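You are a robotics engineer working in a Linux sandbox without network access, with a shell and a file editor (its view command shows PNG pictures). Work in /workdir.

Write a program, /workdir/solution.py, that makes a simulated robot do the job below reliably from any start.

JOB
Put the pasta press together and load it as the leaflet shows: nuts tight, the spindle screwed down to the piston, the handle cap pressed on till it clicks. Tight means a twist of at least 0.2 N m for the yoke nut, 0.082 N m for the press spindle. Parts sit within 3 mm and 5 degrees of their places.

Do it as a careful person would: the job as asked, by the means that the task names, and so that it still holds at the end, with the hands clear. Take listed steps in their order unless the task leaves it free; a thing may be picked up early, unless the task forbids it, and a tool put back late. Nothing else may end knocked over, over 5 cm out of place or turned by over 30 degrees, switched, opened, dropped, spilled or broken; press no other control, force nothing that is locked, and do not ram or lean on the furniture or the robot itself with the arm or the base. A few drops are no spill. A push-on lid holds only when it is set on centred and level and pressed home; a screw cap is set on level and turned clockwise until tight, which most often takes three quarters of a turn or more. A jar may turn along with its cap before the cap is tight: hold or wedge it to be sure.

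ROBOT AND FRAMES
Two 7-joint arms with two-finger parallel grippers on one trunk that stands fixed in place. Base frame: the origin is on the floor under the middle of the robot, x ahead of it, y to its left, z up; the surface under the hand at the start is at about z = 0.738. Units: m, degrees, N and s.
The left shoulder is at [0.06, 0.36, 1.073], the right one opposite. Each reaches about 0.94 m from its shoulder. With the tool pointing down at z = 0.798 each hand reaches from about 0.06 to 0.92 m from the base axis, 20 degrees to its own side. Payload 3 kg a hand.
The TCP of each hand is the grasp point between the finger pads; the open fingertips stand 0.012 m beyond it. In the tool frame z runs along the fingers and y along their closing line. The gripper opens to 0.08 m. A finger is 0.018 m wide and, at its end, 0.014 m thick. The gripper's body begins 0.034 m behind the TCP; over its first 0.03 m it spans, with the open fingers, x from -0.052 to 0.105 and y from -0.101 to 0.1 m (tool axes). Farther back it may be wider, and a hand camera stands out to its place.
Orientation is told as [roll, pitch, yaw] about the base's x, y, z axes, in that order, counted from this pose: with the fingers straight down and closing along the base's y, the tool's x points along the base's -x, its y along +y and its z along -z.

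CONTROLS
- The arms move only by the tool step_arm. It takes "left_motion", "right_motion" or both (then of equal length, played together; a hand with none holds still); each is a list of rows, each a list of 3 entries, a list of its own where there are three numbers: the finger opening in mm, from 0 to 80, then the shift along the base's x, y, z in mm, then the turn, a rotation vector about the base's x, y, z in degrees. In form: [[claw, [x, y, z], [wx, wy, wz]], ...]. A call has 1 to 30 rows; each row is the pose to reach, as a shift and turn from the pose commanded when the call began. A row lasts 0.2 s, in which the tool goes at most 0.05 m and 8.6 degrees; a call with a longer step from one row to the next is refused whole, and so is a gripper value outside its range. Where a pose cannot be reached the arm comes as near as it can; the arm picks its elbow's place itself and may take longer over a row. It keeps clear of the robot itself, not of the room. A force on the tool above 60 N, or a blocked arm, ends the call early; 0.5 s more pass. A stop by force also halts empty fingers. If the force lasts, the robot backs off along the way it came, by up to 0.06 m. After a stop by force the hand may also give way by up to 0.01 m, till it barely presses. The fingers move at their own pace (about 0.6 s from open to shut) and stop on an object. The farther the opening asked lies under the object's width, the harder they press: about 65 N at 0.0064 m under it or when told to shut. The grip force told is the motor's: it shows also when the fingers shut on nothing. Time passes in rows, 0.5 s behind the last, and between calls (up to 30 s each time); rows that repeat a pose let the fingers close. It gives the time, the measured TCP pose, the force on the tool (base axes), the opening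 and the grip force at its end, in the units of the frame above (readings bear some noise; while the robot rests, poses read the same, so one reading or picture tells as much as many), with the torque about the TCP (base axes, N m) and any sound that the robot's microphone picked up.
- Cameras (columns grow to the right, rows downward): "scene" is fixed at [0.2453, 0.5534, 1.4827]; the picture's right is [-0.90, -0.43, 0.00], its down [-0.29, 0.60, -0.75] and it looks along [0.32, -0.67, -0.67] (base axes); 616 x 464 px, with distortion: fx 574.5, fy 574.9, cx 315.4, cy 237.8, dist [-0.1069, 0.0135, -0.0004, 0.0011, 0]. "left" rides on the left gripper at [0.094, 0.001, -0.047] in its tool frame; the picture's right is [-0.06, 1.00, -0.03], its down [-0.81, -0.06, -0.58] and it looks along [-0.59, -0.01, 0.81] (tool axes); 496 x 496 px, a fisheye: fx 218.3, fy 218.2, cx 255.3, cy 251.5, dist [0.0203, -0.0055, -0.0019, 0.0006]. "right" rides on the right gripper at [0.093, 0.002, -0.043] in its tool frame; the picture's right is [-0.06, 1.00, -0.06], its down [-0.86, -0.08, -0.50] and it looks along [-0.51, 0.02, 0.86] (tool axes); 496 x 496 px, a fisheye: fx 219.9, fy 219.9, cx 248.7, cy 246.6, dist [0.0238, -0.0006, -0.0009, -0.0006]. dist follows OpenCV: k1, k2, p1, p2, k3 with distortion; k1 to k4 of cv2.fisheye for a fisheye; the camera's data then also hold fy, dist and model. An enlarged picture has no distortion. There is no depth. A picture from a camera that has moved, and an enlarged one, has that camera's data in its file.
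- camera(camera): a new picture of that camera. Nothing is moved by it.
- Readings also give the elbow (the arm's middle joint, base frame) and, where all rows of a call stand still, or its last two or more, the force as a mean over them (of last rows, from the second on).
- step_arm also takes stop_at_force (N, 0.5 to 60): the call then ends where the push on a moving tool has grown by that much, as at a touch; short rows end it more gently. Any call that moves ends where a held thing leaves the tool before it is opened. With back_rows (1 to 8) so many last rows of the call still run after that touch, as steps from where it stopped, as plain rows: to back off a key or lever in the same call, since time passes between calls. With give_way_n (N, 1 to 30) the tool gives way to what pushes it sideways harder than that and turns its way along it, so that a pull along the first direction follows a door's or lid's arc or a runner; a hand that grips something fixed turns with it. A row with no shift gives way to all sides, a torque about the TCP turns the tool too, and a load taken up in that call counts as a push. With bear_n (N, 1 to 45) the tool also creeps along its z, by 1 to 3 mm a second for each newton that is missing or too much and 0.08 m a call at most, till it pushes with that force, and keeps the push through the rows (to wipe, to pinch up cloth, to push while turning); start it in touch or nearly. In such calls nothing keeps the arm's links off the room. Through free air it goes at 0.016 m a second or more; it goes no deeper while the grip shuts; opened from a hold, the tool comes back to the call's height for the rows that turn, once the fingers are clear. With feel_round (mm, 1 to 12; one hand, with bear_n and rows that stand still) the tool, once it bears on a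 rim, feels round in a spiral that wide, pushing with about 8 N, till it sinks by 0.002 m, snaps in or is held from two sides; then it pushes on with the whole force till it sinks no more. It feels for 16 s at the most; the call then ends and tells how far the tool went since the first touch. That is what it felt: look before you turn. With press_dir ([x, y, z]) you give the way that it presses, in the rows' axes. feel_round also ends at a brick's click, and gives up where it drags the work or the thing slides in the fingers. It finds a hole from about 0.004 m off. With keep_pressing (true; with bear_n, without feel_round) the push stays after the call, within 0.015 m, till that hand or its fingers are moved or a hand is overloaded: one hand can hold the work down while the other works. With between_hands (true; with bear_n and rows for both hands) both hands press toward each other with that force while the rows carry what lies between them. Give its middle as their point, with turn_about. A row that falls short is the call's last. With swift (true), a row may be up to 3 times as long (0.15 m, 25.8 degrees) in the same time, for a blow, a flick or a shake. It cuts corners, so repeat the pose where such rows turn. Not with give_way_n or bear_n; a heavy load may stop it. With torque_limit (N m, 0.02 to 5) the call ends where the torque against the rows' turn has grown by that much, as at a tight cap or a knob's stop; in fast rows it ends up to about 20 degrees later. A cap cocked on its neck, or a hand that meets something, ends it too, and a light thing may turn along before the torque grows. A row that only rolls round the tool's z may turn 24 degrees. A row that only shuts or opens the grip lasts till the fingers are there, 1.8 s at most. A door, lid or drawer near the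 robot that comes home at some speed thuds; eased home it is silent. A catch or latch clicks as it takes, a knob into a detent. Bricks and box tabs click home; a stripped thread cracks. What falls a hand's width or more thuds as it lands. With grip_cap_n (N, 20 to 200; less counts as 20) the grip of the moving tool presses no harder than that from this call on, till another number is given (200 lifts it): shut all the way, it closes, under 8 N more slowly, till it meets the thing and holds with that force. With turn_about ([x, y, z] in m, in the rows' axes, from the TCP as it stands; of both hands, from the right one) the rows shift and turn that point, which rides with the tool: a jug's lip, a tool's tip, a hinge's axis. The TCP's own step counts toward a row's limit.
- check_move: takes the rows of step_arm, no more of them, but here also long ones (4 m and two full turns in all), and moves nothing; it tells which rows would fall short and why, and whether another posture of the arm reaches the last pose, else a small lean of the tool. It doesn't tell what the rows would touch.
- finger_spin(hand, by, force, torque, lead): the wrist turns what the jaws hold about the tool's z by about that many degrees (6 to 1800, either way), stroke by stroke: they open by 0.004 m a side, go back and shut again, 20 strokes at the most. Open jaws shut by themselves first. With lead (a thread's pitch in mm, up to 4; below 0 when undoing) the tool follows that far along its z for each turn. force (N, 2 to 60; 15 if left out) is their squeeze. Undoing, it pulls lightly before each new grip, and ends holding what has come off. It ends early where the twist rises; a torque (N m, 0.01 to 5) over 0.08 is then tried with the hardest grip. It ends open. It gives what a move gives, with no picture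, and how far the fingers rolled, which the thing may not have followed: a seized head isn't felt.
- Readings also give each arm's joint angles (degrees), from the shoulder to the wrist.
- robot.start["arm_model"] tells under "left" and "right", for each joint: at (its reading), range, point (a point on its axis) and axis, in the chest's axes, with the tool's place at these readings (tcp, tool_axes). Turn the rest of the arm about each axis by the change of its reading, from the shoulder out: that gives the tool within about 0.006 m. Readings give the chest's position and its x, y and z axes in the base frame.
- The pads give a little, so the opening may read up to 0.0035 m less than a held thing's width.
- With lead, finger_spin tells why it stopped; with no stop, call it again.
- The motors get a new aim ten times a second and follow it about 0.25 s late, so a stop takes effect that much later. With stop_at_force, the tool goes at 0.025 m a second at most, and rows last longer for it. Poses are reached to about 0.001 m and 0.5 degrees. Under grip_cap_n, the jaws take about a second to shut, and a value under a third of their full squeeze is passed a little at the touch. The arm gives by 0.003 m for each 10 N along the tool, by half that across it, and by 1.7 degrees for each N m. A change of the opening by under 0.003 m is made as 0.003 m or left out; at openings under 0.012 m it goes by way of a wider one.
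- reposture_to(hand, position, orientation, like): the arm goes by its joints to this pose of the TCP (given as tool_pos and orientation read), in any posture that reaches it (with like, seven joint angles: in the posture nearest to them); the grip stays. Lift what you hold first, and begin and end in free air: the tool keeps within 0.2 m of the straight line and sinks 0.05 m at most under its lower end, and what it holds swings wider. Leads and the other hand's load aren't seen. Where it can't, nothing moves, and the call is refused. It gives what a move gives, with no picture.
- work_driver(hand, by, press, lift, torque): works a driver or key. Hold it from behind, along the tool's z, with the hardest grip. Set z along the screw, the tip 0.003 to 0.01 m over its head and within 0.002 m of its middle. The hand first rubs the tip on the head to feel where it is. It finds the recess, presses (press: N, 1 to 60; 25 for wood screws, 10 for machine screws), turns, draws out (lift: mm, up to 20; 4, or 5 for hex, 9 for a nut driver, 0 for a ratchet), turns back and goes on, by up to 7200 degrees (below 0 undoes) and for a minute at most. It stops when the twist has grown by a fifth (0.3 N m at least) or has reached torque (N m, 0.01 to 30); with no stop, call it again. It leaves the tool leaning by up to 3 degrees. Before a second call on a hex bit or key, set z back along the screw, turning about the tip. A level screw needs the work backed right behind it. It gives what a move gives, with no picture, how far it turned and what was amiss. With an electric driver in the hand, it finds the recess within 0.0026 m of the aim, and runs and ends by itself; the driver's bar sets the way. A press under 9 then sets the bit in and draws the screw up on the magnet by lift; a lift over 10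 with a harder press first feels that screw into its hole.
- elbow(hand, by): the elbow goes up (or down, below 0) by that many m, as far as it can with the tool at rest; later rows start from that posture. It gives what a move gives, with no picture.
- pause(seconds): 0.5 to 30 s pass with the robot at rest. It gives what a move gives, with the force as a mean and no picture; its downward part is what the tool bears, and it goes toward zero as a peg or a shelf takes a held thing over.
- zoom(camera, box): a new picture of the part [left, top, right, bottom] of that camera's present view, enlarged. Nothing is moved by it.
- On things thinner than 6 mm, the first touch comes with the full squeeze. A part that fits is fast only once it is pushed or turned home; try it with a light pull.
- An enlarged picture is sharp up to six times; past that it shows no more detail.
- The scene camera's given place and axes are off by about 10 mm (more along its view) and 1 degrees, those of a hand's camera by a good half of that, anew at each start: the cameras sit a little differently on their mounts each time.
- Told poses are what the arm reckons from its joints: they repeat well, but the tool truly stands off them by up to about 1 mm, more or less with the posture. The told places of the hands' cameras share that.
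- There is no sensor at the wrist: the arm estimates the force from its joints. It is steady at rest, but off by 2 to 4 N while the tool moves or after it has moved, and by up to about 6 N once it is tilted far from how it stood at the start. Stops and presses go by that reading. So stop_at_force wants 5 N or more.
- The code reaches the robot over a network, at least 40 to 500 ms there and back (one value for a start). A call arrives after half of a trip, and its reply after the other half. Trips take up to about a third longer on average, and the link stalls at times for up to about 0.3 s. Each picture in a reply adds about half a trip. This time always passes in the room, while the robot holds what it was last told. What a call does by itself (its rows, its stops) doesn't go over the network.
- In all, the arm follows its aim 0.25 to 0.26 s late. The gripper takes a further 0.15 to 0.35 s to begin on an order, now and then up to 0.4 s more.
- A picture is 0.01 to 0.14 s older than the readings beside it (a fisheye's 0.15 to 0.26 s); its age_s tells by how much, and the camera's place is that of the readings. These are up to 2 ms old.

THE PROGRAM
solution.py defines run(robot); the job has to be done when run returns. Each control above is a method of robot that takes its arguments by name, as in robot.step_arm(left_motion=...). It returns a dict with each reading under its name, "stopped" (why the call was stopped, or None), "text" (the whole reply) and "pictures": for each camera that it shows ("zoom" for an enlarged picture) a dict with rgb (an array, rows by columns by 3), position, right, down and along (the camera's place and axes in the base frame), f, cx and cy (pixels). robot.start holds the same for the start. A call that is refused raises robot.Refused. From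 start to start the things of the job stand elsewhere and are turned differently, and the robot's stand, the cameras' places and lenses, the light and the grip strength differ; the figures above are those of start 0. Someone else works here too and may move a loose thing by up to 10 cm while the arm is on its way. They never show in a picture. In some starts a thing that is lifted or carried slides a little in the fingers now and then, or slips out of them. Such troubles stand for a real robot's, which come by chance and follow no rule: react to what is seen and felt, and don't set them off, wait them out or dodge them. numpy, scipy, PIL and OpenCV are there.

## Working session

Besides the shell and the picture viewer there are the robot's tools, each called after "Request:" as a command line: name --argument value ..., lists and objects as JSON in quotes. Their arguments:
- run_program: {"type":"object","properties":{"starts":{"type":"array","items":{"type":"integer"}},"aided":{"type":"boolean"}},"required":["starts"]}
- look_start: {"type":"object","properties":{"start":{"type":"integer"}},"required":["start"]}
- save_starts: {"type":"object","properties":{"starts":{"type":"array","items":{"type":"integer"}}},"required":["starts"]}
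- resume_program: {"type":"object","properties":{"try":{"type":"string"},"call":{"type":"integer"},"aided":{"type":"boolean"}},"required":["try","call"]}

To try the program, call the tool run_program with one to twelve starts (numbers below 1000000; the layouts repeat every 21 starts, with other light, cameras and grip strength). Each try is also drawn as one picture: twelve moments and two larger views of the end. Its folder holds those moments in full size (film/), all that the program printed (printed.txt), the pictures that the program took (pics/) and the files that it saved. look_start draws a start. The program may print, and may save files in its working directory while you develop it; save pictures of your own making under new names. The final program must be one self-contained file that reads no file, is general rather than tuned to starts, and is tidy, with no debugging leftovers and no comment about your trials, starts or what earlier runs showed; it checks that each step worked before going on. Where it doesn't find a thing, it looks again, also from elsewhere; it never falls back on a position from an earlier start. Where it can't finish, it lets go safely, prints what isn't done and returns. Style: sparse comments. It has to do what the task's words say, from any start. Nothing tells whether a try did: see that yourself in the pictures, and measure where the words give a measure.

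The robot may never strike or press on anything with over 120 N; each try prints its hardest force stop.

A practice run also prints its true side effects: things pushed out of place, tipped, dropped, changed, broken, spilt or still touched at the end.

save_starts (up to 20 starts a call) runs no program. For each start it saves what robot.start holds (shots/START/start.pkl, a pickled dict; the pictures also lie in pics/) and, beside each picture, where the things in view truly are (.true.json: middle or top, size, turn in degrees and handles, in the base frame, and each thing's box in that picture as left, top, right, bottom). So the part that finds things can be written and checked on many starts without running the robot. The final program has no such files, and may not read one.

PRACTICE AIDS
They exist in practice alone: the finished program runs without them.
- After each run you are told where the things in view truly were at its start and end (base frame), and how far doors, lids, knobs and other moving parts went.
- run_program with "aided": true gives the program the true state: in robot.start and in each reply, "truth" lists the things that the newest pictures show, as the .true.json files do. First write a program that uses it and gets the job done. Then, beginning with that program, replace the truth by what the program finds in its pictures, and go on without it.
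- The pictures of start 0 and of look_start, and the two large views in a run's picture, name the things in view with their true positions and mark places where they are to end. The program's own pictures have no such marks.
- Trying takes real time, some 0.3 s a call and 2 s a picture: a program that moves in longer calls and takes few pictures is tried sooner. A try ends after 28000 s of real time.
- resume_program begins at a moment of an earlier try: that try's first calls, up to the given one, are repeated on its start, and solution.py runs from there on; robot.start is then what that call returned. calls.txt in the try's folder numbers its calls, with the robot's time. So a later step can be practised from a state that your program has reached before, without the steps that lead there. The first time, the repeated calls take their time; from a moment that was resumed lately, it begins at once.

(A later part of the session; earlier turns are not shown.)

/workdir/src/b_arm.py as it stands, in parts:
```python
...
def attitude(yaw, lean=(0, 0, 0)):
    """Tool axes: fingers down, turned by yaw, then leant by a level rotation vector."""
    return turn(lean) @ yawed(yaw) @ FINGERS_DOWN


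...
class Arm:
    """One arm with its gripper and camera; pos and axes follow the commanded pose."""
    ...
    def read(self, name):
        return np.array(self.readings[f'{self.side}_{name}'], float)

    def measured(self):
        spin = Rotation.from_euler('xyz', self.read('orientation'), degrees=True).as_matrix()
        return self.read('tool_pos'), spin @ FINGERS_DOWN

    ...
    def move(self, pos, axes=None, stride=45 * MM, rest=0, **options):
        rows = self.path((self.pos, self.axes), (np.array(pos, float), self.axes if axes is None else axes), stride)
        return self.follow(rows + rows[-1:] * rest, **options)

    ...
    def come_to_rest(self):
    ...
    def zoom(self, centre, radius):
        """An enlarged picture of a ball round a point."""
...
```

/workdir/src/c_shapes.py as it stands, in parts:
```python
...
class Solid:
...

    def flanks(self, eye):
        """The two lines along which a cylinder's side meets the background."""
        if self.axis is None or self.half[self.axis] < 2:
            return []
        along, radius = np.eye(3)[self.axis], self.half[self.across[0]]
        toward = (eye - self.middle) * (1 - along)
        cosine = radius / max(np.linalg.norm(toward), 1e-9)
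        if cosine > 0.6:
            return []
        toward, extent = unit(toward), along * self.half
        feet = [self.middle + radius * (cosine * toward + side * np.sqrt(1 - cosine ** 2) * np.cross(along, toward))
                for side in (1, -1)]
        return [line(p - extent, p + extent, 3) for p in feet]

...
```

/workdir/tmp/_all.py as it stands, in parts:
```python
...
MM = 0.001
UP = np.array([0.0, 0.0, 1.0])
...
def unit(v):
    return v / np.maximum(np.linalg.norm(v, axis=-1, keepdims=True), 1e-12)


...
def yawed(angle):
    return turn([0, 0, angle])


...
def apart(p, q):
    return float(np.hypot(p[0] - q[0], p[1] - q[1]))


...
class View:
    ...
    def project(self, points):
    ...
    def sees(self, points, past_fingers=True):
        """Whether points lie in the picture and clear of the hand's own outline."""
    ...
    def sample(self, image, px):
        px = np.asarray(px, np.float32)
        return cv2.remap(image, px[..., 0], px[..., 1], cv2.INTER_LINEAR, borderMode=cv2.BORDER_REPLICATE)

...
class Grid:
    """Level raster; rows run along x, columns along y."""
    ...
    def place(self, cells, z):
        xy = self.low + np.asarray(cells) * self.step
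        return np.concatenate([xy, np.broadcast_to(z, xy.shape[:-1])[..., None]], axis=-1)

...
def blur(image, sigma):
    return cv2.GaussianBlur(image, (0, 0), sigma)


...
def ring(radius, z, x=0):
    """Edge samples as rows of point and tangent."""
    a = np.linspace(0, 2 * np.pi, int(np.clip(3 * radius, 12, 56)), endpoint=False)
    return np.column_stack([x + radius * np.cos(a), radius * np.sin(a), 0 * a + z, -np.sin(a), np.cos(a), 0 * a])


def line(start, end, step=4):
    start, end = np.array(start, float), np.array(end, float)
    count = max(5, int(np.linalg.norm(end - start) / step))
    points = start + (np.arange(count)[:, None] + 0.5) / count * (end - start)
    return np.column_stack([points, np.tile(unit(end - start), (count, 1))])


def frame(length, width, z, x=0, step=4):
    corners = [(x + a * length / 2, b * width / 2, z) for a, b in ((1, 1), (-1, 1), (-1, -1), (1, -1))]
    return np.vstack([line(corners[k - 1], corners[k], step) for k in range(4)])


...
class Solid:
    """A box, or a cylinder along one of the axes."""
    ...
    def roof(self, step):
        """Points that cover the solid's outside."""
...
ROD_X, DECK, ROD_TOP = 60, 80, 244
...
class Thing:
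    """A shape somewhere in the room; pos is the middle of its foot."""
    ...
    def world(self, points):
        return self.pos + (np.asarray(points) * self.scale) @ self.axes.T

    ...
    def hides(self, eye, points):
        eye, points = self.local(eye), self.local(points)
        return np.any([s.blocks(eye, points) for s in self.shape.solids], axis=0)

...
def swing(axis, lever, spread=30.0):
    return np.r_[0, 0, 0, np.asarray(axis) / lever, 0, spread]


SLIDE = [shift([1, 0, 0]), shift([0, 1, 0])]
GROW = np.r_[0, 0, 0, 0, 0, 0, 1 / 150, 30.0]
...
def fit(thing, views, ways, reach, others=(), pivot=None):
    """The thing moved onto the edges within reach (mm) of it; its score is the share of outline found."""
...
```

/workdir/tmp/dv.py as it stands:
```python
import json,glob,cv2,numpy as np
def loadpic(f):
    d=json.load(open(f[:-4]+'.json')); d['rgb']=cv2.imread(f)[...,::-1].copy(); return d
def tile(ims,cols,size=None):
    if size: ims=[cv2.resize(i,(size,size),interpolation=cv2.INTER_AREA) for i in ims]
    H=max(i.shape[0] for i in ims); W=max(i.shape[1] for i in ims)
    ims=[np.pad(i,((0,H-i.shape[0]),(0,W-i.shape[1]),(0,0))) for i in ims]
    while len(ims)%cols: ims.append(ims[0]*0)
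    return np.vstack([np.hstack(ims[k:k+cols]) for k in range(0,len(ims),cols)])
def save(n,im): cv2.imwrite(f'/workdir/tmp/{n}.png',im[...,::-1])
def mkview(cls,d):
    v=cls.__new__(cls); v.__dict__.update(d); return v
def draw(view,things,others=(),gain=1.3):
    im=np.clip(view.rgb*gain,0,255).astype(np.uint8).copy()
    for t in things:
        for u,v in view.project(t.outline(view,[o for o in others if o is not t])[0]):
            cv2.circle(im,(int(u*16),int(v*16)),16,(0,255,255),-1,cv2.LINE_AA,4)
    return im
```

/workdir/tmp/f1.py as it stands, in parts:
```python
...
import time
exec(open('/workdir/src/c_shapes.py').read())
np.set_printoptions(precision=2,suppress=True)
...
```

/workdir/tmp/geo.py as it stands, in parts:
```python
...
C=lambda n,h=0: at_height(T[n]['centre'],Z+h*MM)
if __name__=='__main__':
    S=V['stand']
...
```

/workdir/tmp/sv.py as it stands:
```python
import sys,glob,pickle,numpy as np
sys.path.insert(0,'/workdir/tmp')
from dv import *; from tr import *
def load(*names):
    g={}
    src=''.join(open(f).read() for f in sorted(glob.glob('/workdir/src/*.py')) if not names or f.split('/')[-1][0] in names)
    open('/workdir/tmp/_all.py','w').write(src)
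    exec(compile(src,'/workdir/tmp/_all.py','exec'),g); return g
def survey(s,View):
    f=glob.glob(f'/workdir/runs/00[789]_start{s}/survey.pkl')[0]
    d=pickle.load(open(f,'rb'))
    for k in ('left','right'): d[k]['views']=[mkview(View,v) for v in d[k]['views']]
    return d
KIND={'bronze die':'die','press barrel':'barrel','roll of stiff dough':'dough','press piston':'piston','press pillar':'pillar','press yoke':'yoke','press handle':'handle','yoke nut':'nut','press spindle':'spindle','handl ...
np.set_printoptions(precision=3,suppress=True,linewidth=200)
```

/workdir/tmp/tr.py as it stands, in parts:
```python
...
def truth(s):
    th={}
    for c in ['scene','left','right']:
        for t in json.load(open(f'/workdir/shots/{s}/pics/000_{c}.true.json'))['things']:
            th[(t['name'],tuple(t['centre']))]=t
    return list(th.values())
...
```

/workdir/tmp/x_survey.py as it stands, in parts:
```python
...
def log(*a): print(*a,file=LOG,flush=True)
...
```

View /workdir/tmp/a.png

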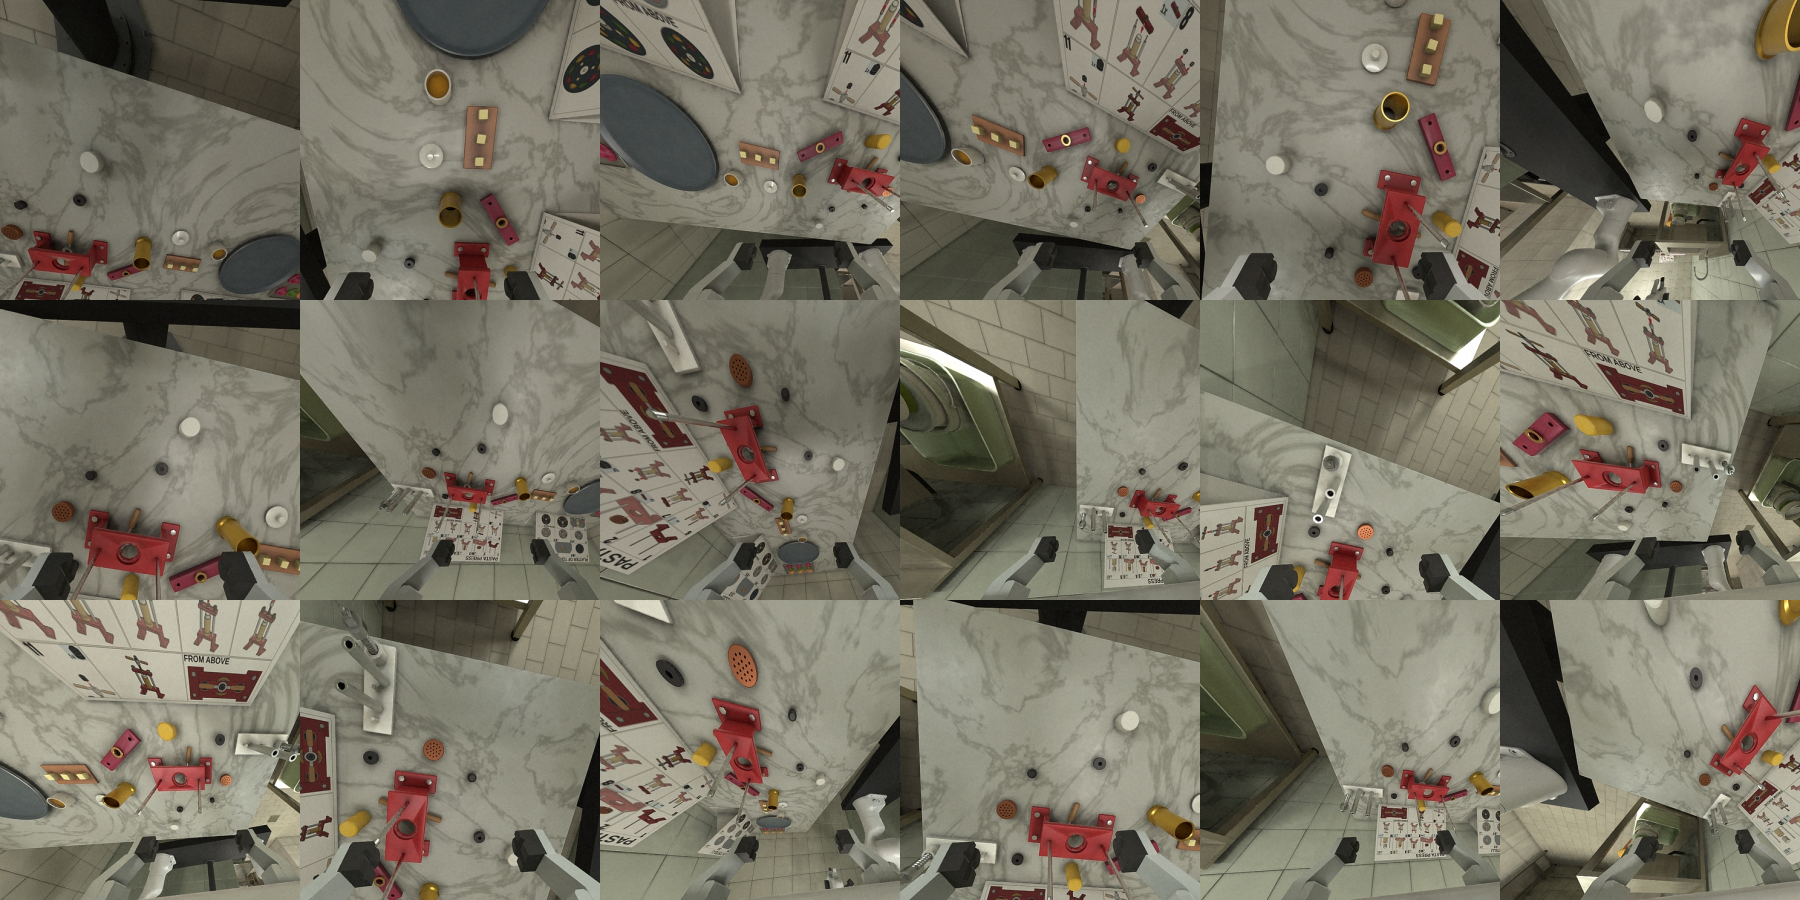

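```bash
cd /workdir && cat > src/d_find.py <<'EOF'


# ---------------------------------------------------------------- finding things

BOARD = 11.5


def spots(radius, z):
    return ring(radius, z)[::max(1, int(radius / 4)), :3]


# Per kind: height of the foot, a level outline, and points whose colour tells it from others.
LOOKS = {
    'stand': (0, [frame(159, 79, DECK, step=2), ring(25.2, DECK)], frame(100, 64, DECK, step=30)[:, :3]),
    'die': (0, [ring(23.5, 15.5)], spots(20.5, 16)),
    'barrel': (0, [ring(25, 100), ring(21, 100)], spots(25.5, 60)),
    'dough': (0, [ring(18.5, 68)], spots(9, 70)),
    'piston': (0, [ring(20, 37)], spots(10, 38)),
    'pillar': (BOARD, [ring(9, 132), ring(5, 132)], np.vstack([spots(9.5, 50), spots(9.5, 100)])),
    'yoke': (0, [frame(155.4, 35.4, 15.7, step=2)], frame(80, 24, 16, step=30)[:, :3]),
    'nut': (0, [ring(14.7, 16)], spots(10.5, 16)),
    'spindle': (BOARD, [ring(13.8, 98)], spots(14.3, 89)),
    'handle': (0, [frame(48, 16, 8, -55, 2), frame(48, 16, 8, 55, 2)],
               np.vstack([line((k * 38, 0, 16.3), (k * 74, 0, 16.3))[:, :3] for k in (-1, 1)])),
    'cap': (0, [ring(11, 15)], spots(3, 20)),
}


def edge_field(views, grid, z):
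    """The edge direction (as a doubled angle) on which the views agree at each cell of a level."""
    points = grid.points(z).astype(np.float32)
    field, seen = np.zeros((2, *grid.shape), np.float32), np.full(grid.shape, 0.7, np.float32)
    for view in views:
        level = blur(np.log(view.sample(view.rgb, view.project(points)).astype(np.float32) + 20), 0.8)
        gx, gy = (cv2.Sobel(level, cv2.CV_32F, 1 - k, k, scale=0.3) for k in (1, 0))
        xx, yy, xy = (np.einsum('ijk,ijk->ij', a, b) / 3 for a, b in ((gx, gx), (gy, gy), (gx, gy)))
        sight = view.pos - points[::4, ::4]
        detail = view.sees(points[::4, ::4]) * np.clip(0.16 * sight[..., 2] / np.linalg.norm(sight, axis=-1) ** 3, 0, 1)
        weight = cv2.resize(detail.astype(np.float32), grid.shape[::-1])
        field += np.stack([xx - yy, 2 * xy]) * (weight / (xx + yy + 0.006))
        seen += weight
    return field / seen


def candidates(kind, scale, table, field, grid, count):
    """The places where the kind's level outline fits the edge field best."""
    edges = np.vstack(LOOKS[kind][1])
    half = int(np.linalg.norm(edges[:, :2], axis=1).max() * scale / grid.step) + 4
    best, yaws = np.full(grid.shape, -1.0), np.zeros(grid.shape)
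    for yaw in range(0, 180, 3) if kind in ('stand', 'yoke', 'handle') else [0]:
        cells = np.rint(edges[:, :3] @ yawed(yaw).T * scale / grid.step).astype(int) + half
        doubled = 2 * (np.arctan2(edges[:, 4], edges[:, 3]) + np.radians(yaw + 90))
        score = 0
        for layer, part in zip(field, (np.cos(doubled), np.sin(doubled))):
            stamp = np.zeros((2 * half + 1,) * 2, np.float32)
            np.add.at(stamp, (cells[:, 0], cells[:, 1]), part / len(edges))
            score = score + cv2.filter2D(layer, -1, blur(stamp, 0.6), borderType=cv2.BORDER_CONSTANT)
        yaws[score > best] = yaw
        best = np.maximum(best, score)
    peaks = np.argwhere(best == ndimage.maximum_filter(best, int(16 * MM / grid.step)))
    found = []
    for i, j in sorted(peaks, key=lambda p: -best[p[0], p[1]])[:count]:
        found.append(Thing(kind, scale, grid.place((i, j), table + LOOKS[kind][0] * scale), yawed(yaws[i, j])))
        found[-1].score = best[i, j]
    return found


def tint_of(thing, views, table, others=()):
    """Log red, blue and brightness of a thing against those of the table round it."""
    points = thing.world(LOOKS[thing.kind][2])
    around = Grid(thing.pos - 0.1, thing.pos + 0.1, 0.01).points(table).reshape(-1, 3)
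    tints = []
    for view in views:
        shown, bare = view.sees(points, past_fingers=False), view.sees(around)
        for other in (thing, *others):
            shown &= ~other.hides(view.pos, points)
        if shown.any() and bare.sum() > 20:
            own, ground = (np.log(view.sample(view.rgb, view.project(p)[None])[0] + 8.0)
                           @ np.array([[1, 0, 1 / 3], [-1, -1, 1 / 3], [0, 1, 1 / 3]]) for p in (points[shown], around[bare]))
            ground = ground[ground[:, 2] + ground[:, 1] >= np.median(ground[:, 2] + ground[:, 1])]
            tints.append(own - np.median(ground, axis=0))
    return np.median(np.vstack(tints), axis=0) if tints else np.zeros(3)


def best_views(thing, views, count=8):
    showing = [v for v in views if v.sees(thing.middle)]
    return sorted(showing, key=lambda v: np.linalg.norm(v.pos - thing.middle) / v.focal[0])[:count]
EOF
cat > tmp/t1.py <<'EOF'
from sv import *
import time
globals().update(load())
res={}
for s in list(range(21))+[33,36]:
    d=survey(s,View); V=d['left']['views']+d['right']['views']; z=(d['left']['z']+d['right']['z'])/2
    T=truth(s); sc=[t['size'][0] for t in T if t['name']=='press yoke']
    t0=time.time()
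    g=Grid(d['c']-0.2,d['c']+0.2,2*MM); f=edge_field(V,g,z+0.077)
    c=max([candidates('stand',k*MM,z,f,g,1)[0] for k in (0.91,0.94,0.97,1.0,1.03)],key=lambda t:t.score)
    W=SLIDE+[swing(UP,80),GROW]
    st=fit(c,best_views(c,V,12),W,3)
    a,b=[fit(st,best_views(c,d[k]['views']),W,1.2) for k in ('left','right')]
    print(s,np.round([c.score,c.scale*1000,c.yaw],2),st.pos,np.round([st.yaw,st.scale*156,st.score],4),sc,(a.pos-b.pos)[:2]*1000,round(a.yaw-b.yaw,2),round((d['left']['z']-d['right']['z'])*1000,1),round(time.time()-t0,1))
    res[s]=(st.scale,st.pos,st.axes)
pickle.dump(res,open('stands.pkl','wb'))
EOF
cd tmp && python t1.py
```

```text
0 [ 0.64  0.94 90.  ] [ 0.695 -0.068  0.738] [89.832  0.15   0.429] [0.15] [ 0.595 -0.873] 0.05 -0.3 1.9
1 [ 0.65  0.97 81.  ] [ 0.68  -0.119  0.739] [81.155  0.15   0.419] [0.15] [-0.073  0.331] -0.09 -0.3 1.9
2 [  0.61   0.94 102.  ] [0.745 0.065 0.731] [102.162   0.147   0.415] [0.147] [-0.666  0.877] 0.1 1.1 1.9
3 [ 0.6  1.  78. ] [ 0.684 -0.021  0.743] [79.54   0.155  0.435] [0.156] [ 0.316 -0.14 ] 0.12 0.5 1.9
4 [ 0.63  0.94 84.  ] [ 0.729 -0.12   0.738] [85.312  0.149  0.371] [0.149] [-1.198 -1.387] -0.17 0.4 1.9
5 [ 0.59  0.97 96.  ] [0.703 0.096 0.731] [94.624  0.15   0.388] [0.151] [0.139 1.235] 0.09 -1.2 1.9
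6 [ 0.61  0.97 90.  ] [0.636 0.147 0.734] [88.667  0.153  0.382] [0.154] [-1.456  1.065] -0.0 1.7 1.8
7 [ 0.67  0.97 78.  ] [ 0.7   -0.067  0.731] [78.456  0.153  0.424] [0.153] [-1.364 -0.246] -0.3 -0.4 1.8
8 [ 0.67  0.94 99.  ] [ 0.729 -0.111  0.74 ] [99.271  0.147  0.433] [0.148] [0.    0.101] -0.14 0.5 1.8
9 [ 0.58  1.   93.  ] [0.648 0.099 0.735] [94.573  0.156  0.437] [0.156] [ 0.267 -0.169] -0.05 -1.0 2.0
10 [ 0.65  0.94 81.  ] [ 0.681 -0.065  0.743] [80.071  0.147  0.428] [0.148] [-0.82  -0.529] -0.22 -0.6 1.8
11 [ 0.64  0.97 93.  ] [0.704 0.301 0.734] [92.642  0.15   0.452] [0.15] [0.498 0.066] 0.0 -0.2 1.7
12 [  0.63   0.94 102.  ] [0.733 0.199 0.737] [102.811   0.146   0.426] [0.147] [-1.097 -0.326] 0.02 0.1 1.7
13 [ 0.58  0.94 78.  ] [0.75  0.183 0.746] [77.852  0.147  0.427] [0.147] [-0.137  0.321] 0.04 -0.1 1.9
14 [ 0.61  0.94 84.  ] [0.674 0.022 0.738] [82.567  0.147  0.41 ] [0.147] [-1.174 -0.281] -0.16 0.1 1.9
15 [ 0.64  0.97 96.  ] [0.71  0.092 0.744] [94.72   0.151  0.428] [0.152] [-0.391  0.416] -0.08 0.0 1.8
16 [ 0.64  0.97 78.  ] [ 0.713 -0.165  0.738] [78.826  0.149  0.439] [0.15] [0.76  0.415] -0.19 -0.3 1.8
17 [ 0.64  1.   84.  ] [ 0.717 -0.018  0.746] [84.112  0.154  0.389] [0.154] [ 1.691 -0.163] -0.31 0.2 1.8
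18 [  0.56   0.94 102.  ] [0.78  0.146 0.748] [103.539   0.148   0.384] [0.148] [1.988 0.094] 0.07 -0.2 1.9
19 [ 0.63  1.   93.  ] [0.653 0.062 0.744] [94.139  0.155  0.416] [0.155] [-0.203  0.091] -0.1 0.4 1.9
20 [ 0.51  0.91 81.  ] [ 0.735 -0.175  0.735] [80.622  0.145  0.386] [0.145] [-0.181  0.151] -0.08 -0.7 1.8
33 [  0.6    0.94 102.  ] [0.734 0.199 0.737] [102.686   0.146   0.425] [0.147] [-0.513  0.486] -0.09 0.0 1.7
36 [ 0.66  0.97 96.  ] [0.71  0.093 0.744] [94.874  0.151  0.431] [0.152] [-0.777  0.358] 0.01 -0.0 1.8
```

```bash
cd /workdir && cat >> tmp/sv.py <<'EOF'
EXTRA={0:('cap',.752,-.066),6:('cap',.685,.137),14:('nut',.724,-.010)}
def parts(s):
    P=[(KIND[t['name']],*t['centre'][:2]) for t in truth(s) if t['name'] in KIND]
    e=EXTRA.get(s%21)
    if e and not any(np.hypot(p[1]-e[1],p[2]-e[2])<0.01 for p in P): P.append(e)
    return P
EOF
cat > tmp/t2.py <<'EOF'
from sv import *
import time
from multiprocessing import Pool
globals().update(load())
def job(s):
    cv2.setNumThreads(1)
    d=survey(s,View); V=d['left']['views']+d['right']['views']; z=(d['left']['z']+d['right']['z'])/2
    sc,pos,ax=pickle.load(open('stands.pkl','rb'))[s]; sc*=1.003
    st=Thing('stand',sc,pos,ax); P=parts(s)
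    g=Grid(pos-[0.38,0.52,0],pos+[0.3,0.5,0],1.5*MM); rows=[]; F={}
    t0=time.time()
    for kind in LOOKS:
        if kind=='stand': continue
        h=LOOKS[kind][0]+LOOKS[kind][1][0][0,2]; key=round(h/4)
        if key not in F: F[key]=edge_field(V,g,z+h*sc)
        for r,c in enumerate(candidates(kind,sc,z,F[key],g,10)):
            bv=best_views(c,V)
            t=fit(c,bv,SLIDE+([swing(UP,80)] if kind in('yoke','handle') else []),3,[st])
            e=min([(np.hypot(*(t.pos[:2]-p[1:])),tuple(t.pos[:2]-p[1:])) for p in P if p[0]==kind]+[(9,(9,9))])
            rows.append((s,kind,r,c.score,t.score,tint_of(t,bv,z,[st]),e[0]<0.008,np.array(e[1]),t.pos))
    for p in P:
        if not any(r[1]==p[0] and apart(r[8],p[1:])<0.008 for r in rows): print('MISS',s,p)
    if len(P)!=12: print('truth has',len(P),s)
    return rows,time.time()-t0
if __name__=='__main__':
    out=Pool(2).map(job,list(range(21))+[33,36]); R=sum([o[0] for o in out],[]); print(np.mean([o[1] for o in out]))
    pickle.dump(R,open('cands.pkl','wb'))
    for kind in list(LOOKS)[1:]:
        T=[r for r in R if r[1]==kind and r[6]]; N=[r for r in R if r[1]==kind and not r[6]]
        f=lambda rs,k:np.percentile([r[k] for r in rs],[0,50,100],axis=0)
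        print(kind,len(T),'rank',max(r[2] for r in T),'edge',f(T,3),f(N,3)[2].round(2),'fit',f(T,4),f(N,4)[2].round(2),'err',np.mean([r[7] for r in T],0)*1e3,np.std([r[7] for r in T],0)*1e3)
        print('    tint',*f(T,5).T.round(2))
EOF
cd tmp && OMP_NUM_THREADS=1 python t2.py
```

```text
MISS 0 ('cap', 0.752, -0.066)
MISS 6 ('cap', 0.685, 0.137)
10.66214252554852
die 23 rank 0 edge [0.521 0.74  0.8  ] 0.43 fit [0.423 0.517 0.606] 0.24 err [0.042 0.145] [0.671 0.539]
    tint [0.31 0.46 0.58] [-0.86 -0.37 -0.17] [-1.   -0.62 -0.33]
barrel 23 rank 0 edge [0.426 0.771 0.823] 0.26 fit [0.282 0.352 0.454] 0.13 err [-0.064  0.236] [0.541 0.507]
    tint [0.1  0.15 0.23] [-0.63 -0.35 -0.15] [-0.79 -0.51 -0.31]
dough 23 rank 1 edge [0.533 0.663 0.72 ] 0.69 fit [0.364 0.407 0.497] 0.26 err [-0.126  0.18 ] [0.682 0.574]
    tint [0.14 0.22 0.35] [-1.27 -0.75 -0.54] [-0.56 -0.27 -0.12]
piston 23 rank 1 edge [0.575 0.739 0.834] 0.73 fit [0.281 0.4   0.49 ] 0.31 err [-0.146  0.175] [0.583 0.539]
    tint [-0.04  0.01  0.05] [-0.03  0.01  0.07] [0.   0.17 0.34]
pillar 46 rank 1 edge [0.357 0.492 0.596] 0.39 fit [0.193 0.358 0.448] 0.19 err [ 0.182 -0.082] [0.588 0.538]
    tint [-0.02  0.01  0.04] [-0.03  0.    0.04] [-0.47 -0.3  -0.17]
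yoke 23 rank 0 edge [0.571 0.736 0.787] 0.42 fit [0.456 0.508 0.559] 0.25 err [0.369 0.017] [0.696 0.584]
    tint [0.66 0.77 0.97] [-0.33  0.01  0.34] [-0.96 -0.76 -0.51]
nut 46 rank 9 edge [0.292 0.71  0.771] 0.64 fit [0.33  0.484 0.555] 0.28 err [0.187 0.049] [0.617 0.611]
    tint [-0.05  0.01  0.06] [-0.    0.05  0.11] [-1.36 -1.03 -0.83]
spindle 23 rank 1 edge [0.258 0.387 0.52 ] 0.29 fit [0.178 0.24  0.302] 0.12 err [ 0.348 -0.056] [0.527 0.564]
    tint [-0.03  0.01  0.04] [-0.05  0.    0.05] [-0.48 -0.32 -0.2 ]
handle 23 rank 2 edge [0.237 0.499 0.576] 0.4 fit [0.299 0.389 0.501] 0.21 err [-0.086  0.106] [0.856 0.627]
    tint [0.2  0.27 0.37] [-0.48 -0.28 -0.14] [-0.72 -0.41 -0.22]
cap 21 rank 1 edge [0.553 0.656 0.738] 0.62 fit [0.325 0.495 0.57 ] 0.27 err [0.147 0.027] [0.656 0.601]
    tint [-0.03  0.01  0.06] [0.01 0.06 0.12] [-1.19 -1.   -0.69]
```

```bash
cd /workdir
python - <<'EOF'
import re
s=open('/workdir/src/c_shapes.py').read()
s=s.replace('''    def flanks(self, eye):''','''    def distance(self, points):
        offset = np.abs(points - self.middle)
        gaps = np.maximum(offset - self.half, 0)
        if self.axis is None:
            return np.sqrt(np.einsum('...k,...k', gaps, gaps))
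        radial = np.hypot(*(offset[..., k] for k in self.across)) - self.half[self.across[0]]
        return np.hypot(np.maximum(radial, 0), gaps[..., self.axis])

    def flanks(self, eye):''')
open('/workdir/src/c_shapes.py','w').write(s)
EOF
cat > tmp/x_hand.py <<'EOF'

import pickle
def run(robot):
    rd=dict(robot.start); L,R=Arm(robot,rd,'left'),Arm(robot,rd,'right')
    out=[]
    for a,o in ((L,R),(R,L)):
        s=a.sign
        o.move([0.5,-0.33*s,1.15],attitude(0))
        a.move([0.5,0.14*s,1.1],attitude(0))
        o.move([0.5,-0.22*s,1.1],attitude(90*s,(50*s,0,0)))
        for yaw,lean in ((0,(0,0,0)),(-90,(0,0,0)),(-180,(0,0,0)),(-180,(0,-30,0)),(-90,(25*s,0,0)),(-90,(-25*s,0,0))):
            a.move([0.5,0.14*s,1.1],attitude(yaw*s,lean)); a.come_to_rest()
            v=[o.zoom(a.pos-a.axes[:,2]*h,r) for h,r in ((0.06,0.14),(0.2,0.24))]
            out.append(dict(side=a.side,pose=a.measured(),q=a.read('joint angles'),elbow=a.read('elbow'),views=[x.__dict__ for x in v]))
    pickle.dump(out,open('hand.pkl','wb'))
EOF
cat src/a_base.py src/b_arm.py tmp/x_hand.py > solution.py
```

```text
(no output)
```

Request:
run_program --starts '[19]'

```text
start 19: the program ran to its end; ended at 86 s after 66 calls; force stops 0; side effects: none; picture: runs/010_start19/film.png
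truly, at the start (base frame, m): bronze die middle [0.759, 0.399, 0.752], turned -156.0 degrees; press barrel middle [0.457, 0.026, 0.793], turned 70.0 degrees; roll of stiff dough middle [0.622, 0.216, 0.778], turned -60.0 degrees; press piston middle [0.606, 0.304, 0.763], turned -8.0 degrees; press pillar middle [0.713, -0.154, 0.821], turned 11.0 degrees; press pillar middle [0.713, -0.207, 0.821], turned 74.0 degrees; press yoke middle [0.462, -0.205, 0.757], turned 174.0 degrees; press handle middle [0.404, 0.178, 0.752], turned -121.0 degrees; yoke nut middle [0.745, 0.05, 0.752], turned -118.0 degrees; yoke nut middle [0.561, -0.017, 0.752], turned -144.0 degrees; press spindle middle [0.689, -0.245, 0.817], turned 80.0 degrees; handle cap middle [0.537, 0.063, 0.754], turned 75.0 degrees; hard cheese cube middle [0.647, 0.451, 0.765], turned -62.0 degrees; hard cheese cube middle [0.621, 0.49, 0.765], turned -52.0 degrees; peg board middle [0.704, -0.187, 0.765], turned -105.0 degrees; hard cheese cube middle [0.673, 0.413, 0.765], turned -54.0 degrees
truly, at the end (base frame, m): bronze die middle [0.759, 0.399, 0.752], turned -156.0 degrees; press barrel middle [0.457, 0.026, 0.793], turned 70.0 degrees; roll of stiff dough middle [0.622, 0.216, 0.778], turned -60.0 degrees; press piston middle [0.606, 0.304, 0.763], turned -8.0 degrees; press pillar middle [0.713, -0.154, 0.821], turned 11.0 degrees; press pillar middle [0.713, -0.207, 0.821], turned 74.0 degrees; press yoke middle [0.462, -0.205, 0.757], turned 174.0 degrees; press handle middle [0.404, 0.178, 0.752], turned -121.0 degrees; yoke nut middle [0.745, 0.05, 0.752], turned -118.0 degrees; yoke nut middle [0.561, -0.017, 0.752], turned -144.0 degrees; press spindle middle [0.689, -0.245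, 0.817], turned 80.0 degrees; handle cap middle [0.537, 0.063, 0.754], turned 75.0 degrees; peg board middle [0.704, -0.187, 0.765], turned -105.0 degrees; sauce pot lid middle [0.466, 0.437, 0.758], turned -82.0 degrees; hard cheese cube middle [0.673, 0.413, 0.765], turned -54.0 degrees; hard cheese cube middle [0.647, 0.451, 0.765], turned -62.0 degrees
```

```bash
cd /workdir && cat > src/e_body.py <<'EOF'


# ---------------------------------------------------------------- reach and clearance (solids in mm)

ARM_SPAN = 0.713
HAND = [Solid((-21, -103, -58), (21, 103, -34)), Solid((-29, -103, -104), (29, 103, -58)),
        Solid((-52, -18, -80), (-20, 18, -45)), Solid((20, -7, -100), (90, 7, -55)),
        Solid((78, -18, -82), (125, 18, -32)), Solid((-44, -44, -290), (44, 44, -100), 2),
        Solid((-22, 0, -160), (22, 88, -104))]
WRIST = [Solid((-50, -56, -50), (50, 130, 50), 1), Solid((0, -50, -50), (88, 46, 60))]
FOREARM = [Solid((-150, 30, -45), (0, 125, 45)), Solid((-400, -58, -58), (-110, 75, 58))]


def arm_frames(arm, pos, axes):
    """The wrist's middle and the axes of wrist and forearm, elbow up, for stacks of tool poses."""
    pointing = axes[..., 2]
    flange = pos - 0.207 * pointing
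    forearm = (flange - arm.shoulder) * [1, 1, 0]
    for _ in range(4):
        outward = unit(forearm - pointing * (forearm * pointing).sum(axis=-1, keepdims=True))
        wrist = flange - 0.088 * outward
        line_out = wrist - arm.shoulder
        span = np.linalg.norm(line_out, axis=-1, keepdims=True)
        bend = np.arccos(np.clip((span ** 2 + 0.3928 ** 2 - 0.3266 ** 2) / (2 * 0.3928 * span), -1, 1)) + 0.21
        forearm = unit(line_out) * np.cos(bend) - unit(np.cross(line_out, np.cross(UP, line_out))) * np.sin(bend)
    hinge = np.cross(outward, pointing)
    return wrist, *(np.stack([x, -arm.sign * hinge, np.cross(x, hinge)], axis=-1) for x in (outward, forearm))
EOF
cat > tmp/t3.py <<'EOF'
from sv import *
globals().update(load())
import types
D=pickle.load(open('/workdir/runs/010_start19/hand.pkl','rb'))
def wire(s):
    if s.axis is None:
        c=np.array(list(itertools.product((-1,1),repeat=3)))
        return np.vstack([line(s.middle+a*s.half,s.middle+b*s.half,3)[:,:3] for a,b in itertools.combinations(c,2) if np.abs(a-b).sum()==2])
    p=s.roof(4); return p[(np.abs(np.abs((p-s.middle)[:,s.axis])-s.half[s.axis])<.01)&(np.linalg.norm((p-s.middle)[:,s.across],axis=1)>s.half[s.across[0]]-.01)]
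ims=[]
for d in D:
    sg=1 if d['side']=='left' else -1
    arm=types.SimpleNamespace(sign=sg,shoulder=np.array([.06,.36*sg,1.073]))
    p,A=d['pose']; w,W,F=arm_frames(arm,p,A)
    e=w-0.384*F[:,0]-0.0825*unit(np.cross(F[:,0],np.cross(UP,w-arm.shoulder)))
    print(d['side'],d['q'],(e-d['elbow'])*1000)
    for v in d['views']:
        v=mkview(View,v); im=np.clip(v.rgb*1.4,0,255).astype(np.uint8)
        for S,o,X,col in ((HAND,p,A,(255,0,0)),(WRIST,w,W,(0,0,255)),(FOREARM,w,F,(255,0,255))):
            for s in S:
                for u,vv in v.project(o+wire(s)*MM@X.T):
                    if abs(u)<2000 and abs(vv)<2000: cv2.circle(im,(int(u*16),int(vv*16)),10,col,-1,cv2.LINE_AA,4)
        ims.append(im)
save('a',tile([ims[k] for k in (0,2,4,12,1,7,13,21)],4))
EOF
cd tmp && python t3.py
```

```text
left [  8.5 -11.3  17.1 126.5   3.6  64.3  23.7] [ 7.622 16.283  0.225]
left [ 16.2 -10.8   9.9 126.3   2.   64.5 -65. ] [ 4.328  8.952 -0.723]
left [  23.5  -10.7    3.   126.3    0.7   64.5 -153.7] [ 1.092  2.906 -0.913]
left [  18.   -22.    10.2  146.1  -19.8   30.4 -136.4] [10.633 19.545  0.69 ]
left [  9.   -2.9  25.1 116.7 -19.8  81.  -50.4] [ 3.175  5.467 -0.131]
left [ 10.6 -15.    8.5 133.7  31.4  56.7 -87.4] [ 3.177 11.483 -0.126]
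right [ 26.5 -10.6   0.  126.2   0.   64.6  26.6] [-0.371  0.101 -0.837]
right [ 32.4 -10.6  -5.4 126.2  -1.5  64.6 -62.4] [-2.707  5.25  -0.736]
right [  38.6  -10.9  -11.3  126.2   -2.5   64.7 -151.4] [-6.    10.188 -0.813]
right [  34.5  -21.6   -6.   145.3  -30.5   32.8 -129.3] [-6.712 11.366 -0.351]
right [ 28.2  -2.5   6.2 116.4 -20.3  81.6 -49.7] [ 0.172 -1.369 -0.365]
right [ 28.2 -15.2  -7.9 134.3  26.4  54.5 -83.9] [-4.214 11.24  -0.029]
```

View /workdir/tmp/a.png

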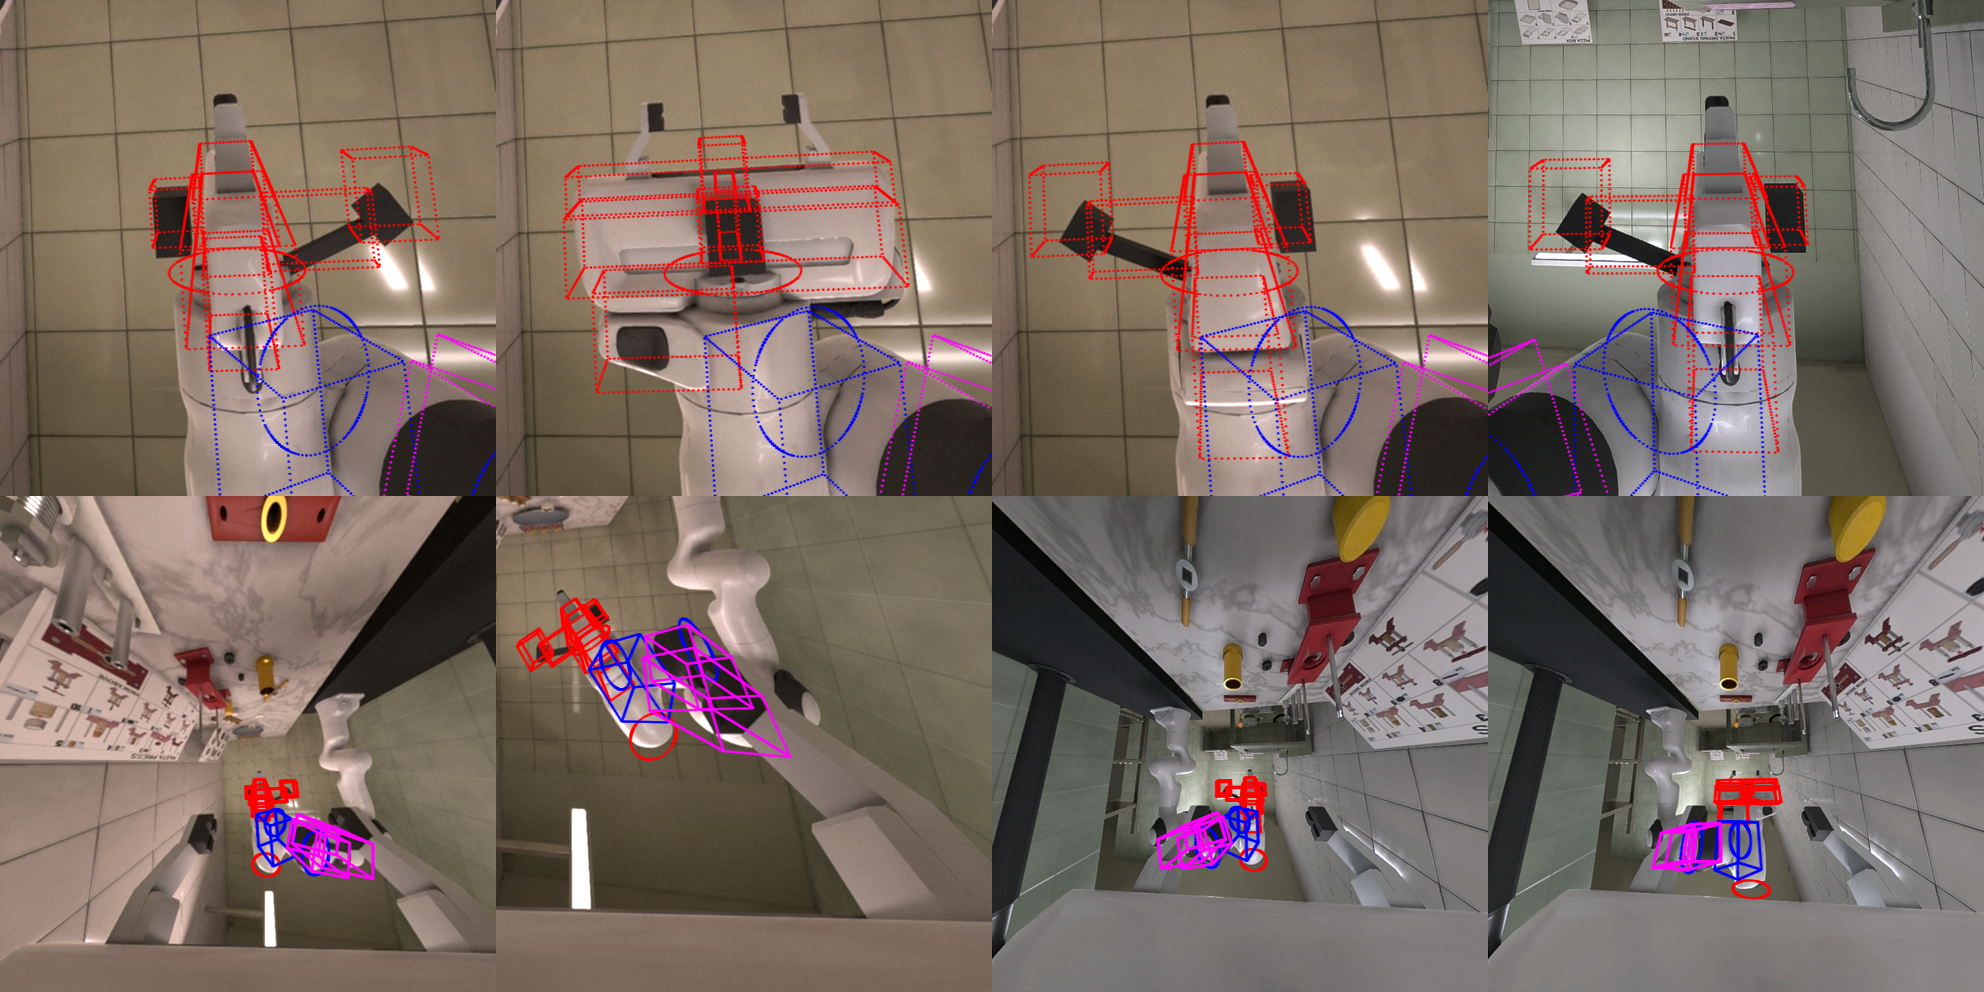

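```bash
cd /workdir && cat > tmp/t4.py <<'EOF'
from sv import *
import time
globals().update(load())
def relief(views, grid, table):
    greys=[blur(np.log(v.rgb.mean(axis=2,dtype=np.float32)+20),1.0) for v in views]
    heights=np.arange(0,0.29,0.005)
    agree=np.zeros((len(heights),*grid.shape),np.float32); norm=agree.copy(); count=agree.copy()
    for k,h in enumerate(heights):
        points=grid.points(table+h)
        total=np.zeros((2,*grid.shape),np.float32); power=np.zeros(grid.shape,np.float32); n=power.copy()
        for view,grey in zip(views,greys):
            level=view.sample(grey,view.project(points))
            g=np.stack([cv2.Sobel(level,cv2.CV_32F,1-j,j,scale=0.3) for j in (0,1)])
            shown=cv2.resize(view.sees(points[::4,::4]).astype(np.float32),grid.shape[::-1])>0.9
            g*=shown/np.sqrt((g*g).sum(axis=0)+0.006)
            total+=g; power+=(g*g).sum(axis=0); n+=shown
        agree[k]=(total*total).sum(axis=0)-power; norm[k]=power*np.maximum(n-1,0); count[k]=n
    return heights,agree,norm,count
ims=[]
for s in (3,15,12):
    d=survey(s,View); V=d['left']['views']+d['right']['views']; z=(d['left']['z']+d['right']['z'])/2
    sc,pos,ax=pickle.load(open('stands.pkl','rb'))[s]
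    g=Grid((0.3,pos[1]-0.6),(1.12,pos[1]+0.6),4*MM); t0=time.time()
    H,a,nm,n=relief(V,g,z); print(time.time()-t0)
    sm=lambda x:ndimage.gaussian_filter(x,(0,1.2,1.2))
    S=sm(a)/(sm(nm)+0.1*n*(n-1)+4)
    best=S.max(0); h=H[S.argmax(0)]
    col=cv2.applyColorMap(np.uint8(np.sqrt(h/0.29)*255),cv2.COLORMAP_TURBO)[...,::-1]
    pts=g.points(z); A=np.array([np.where(v.sees(pts)[...,None],v.sample(v.rgb,v.project(pts)),np.nan) for v in V])
    ims+=[np.nan_to_num(np.nanmedian(A,0)*1.4).clip(0,255).astype(np.uint8),np.where((best>0.35)[...,None],col,255).astype(np.uint8),np.repeat(np.uint8(np.clip(S[0]*500,0,255))[...,None],3,2)]
save('a',cv2.resize(tile([i[::-1,::-1] for i in ims],3),None,fx=2,fy=2,interpolation=cv2.INTER_NEAREST))
EOF
cd tmp && python t4.py 2>&1 | grep -v -i warn
```

```text
3.3748302459716797
2.708329200744629
2.8592212200164795
```

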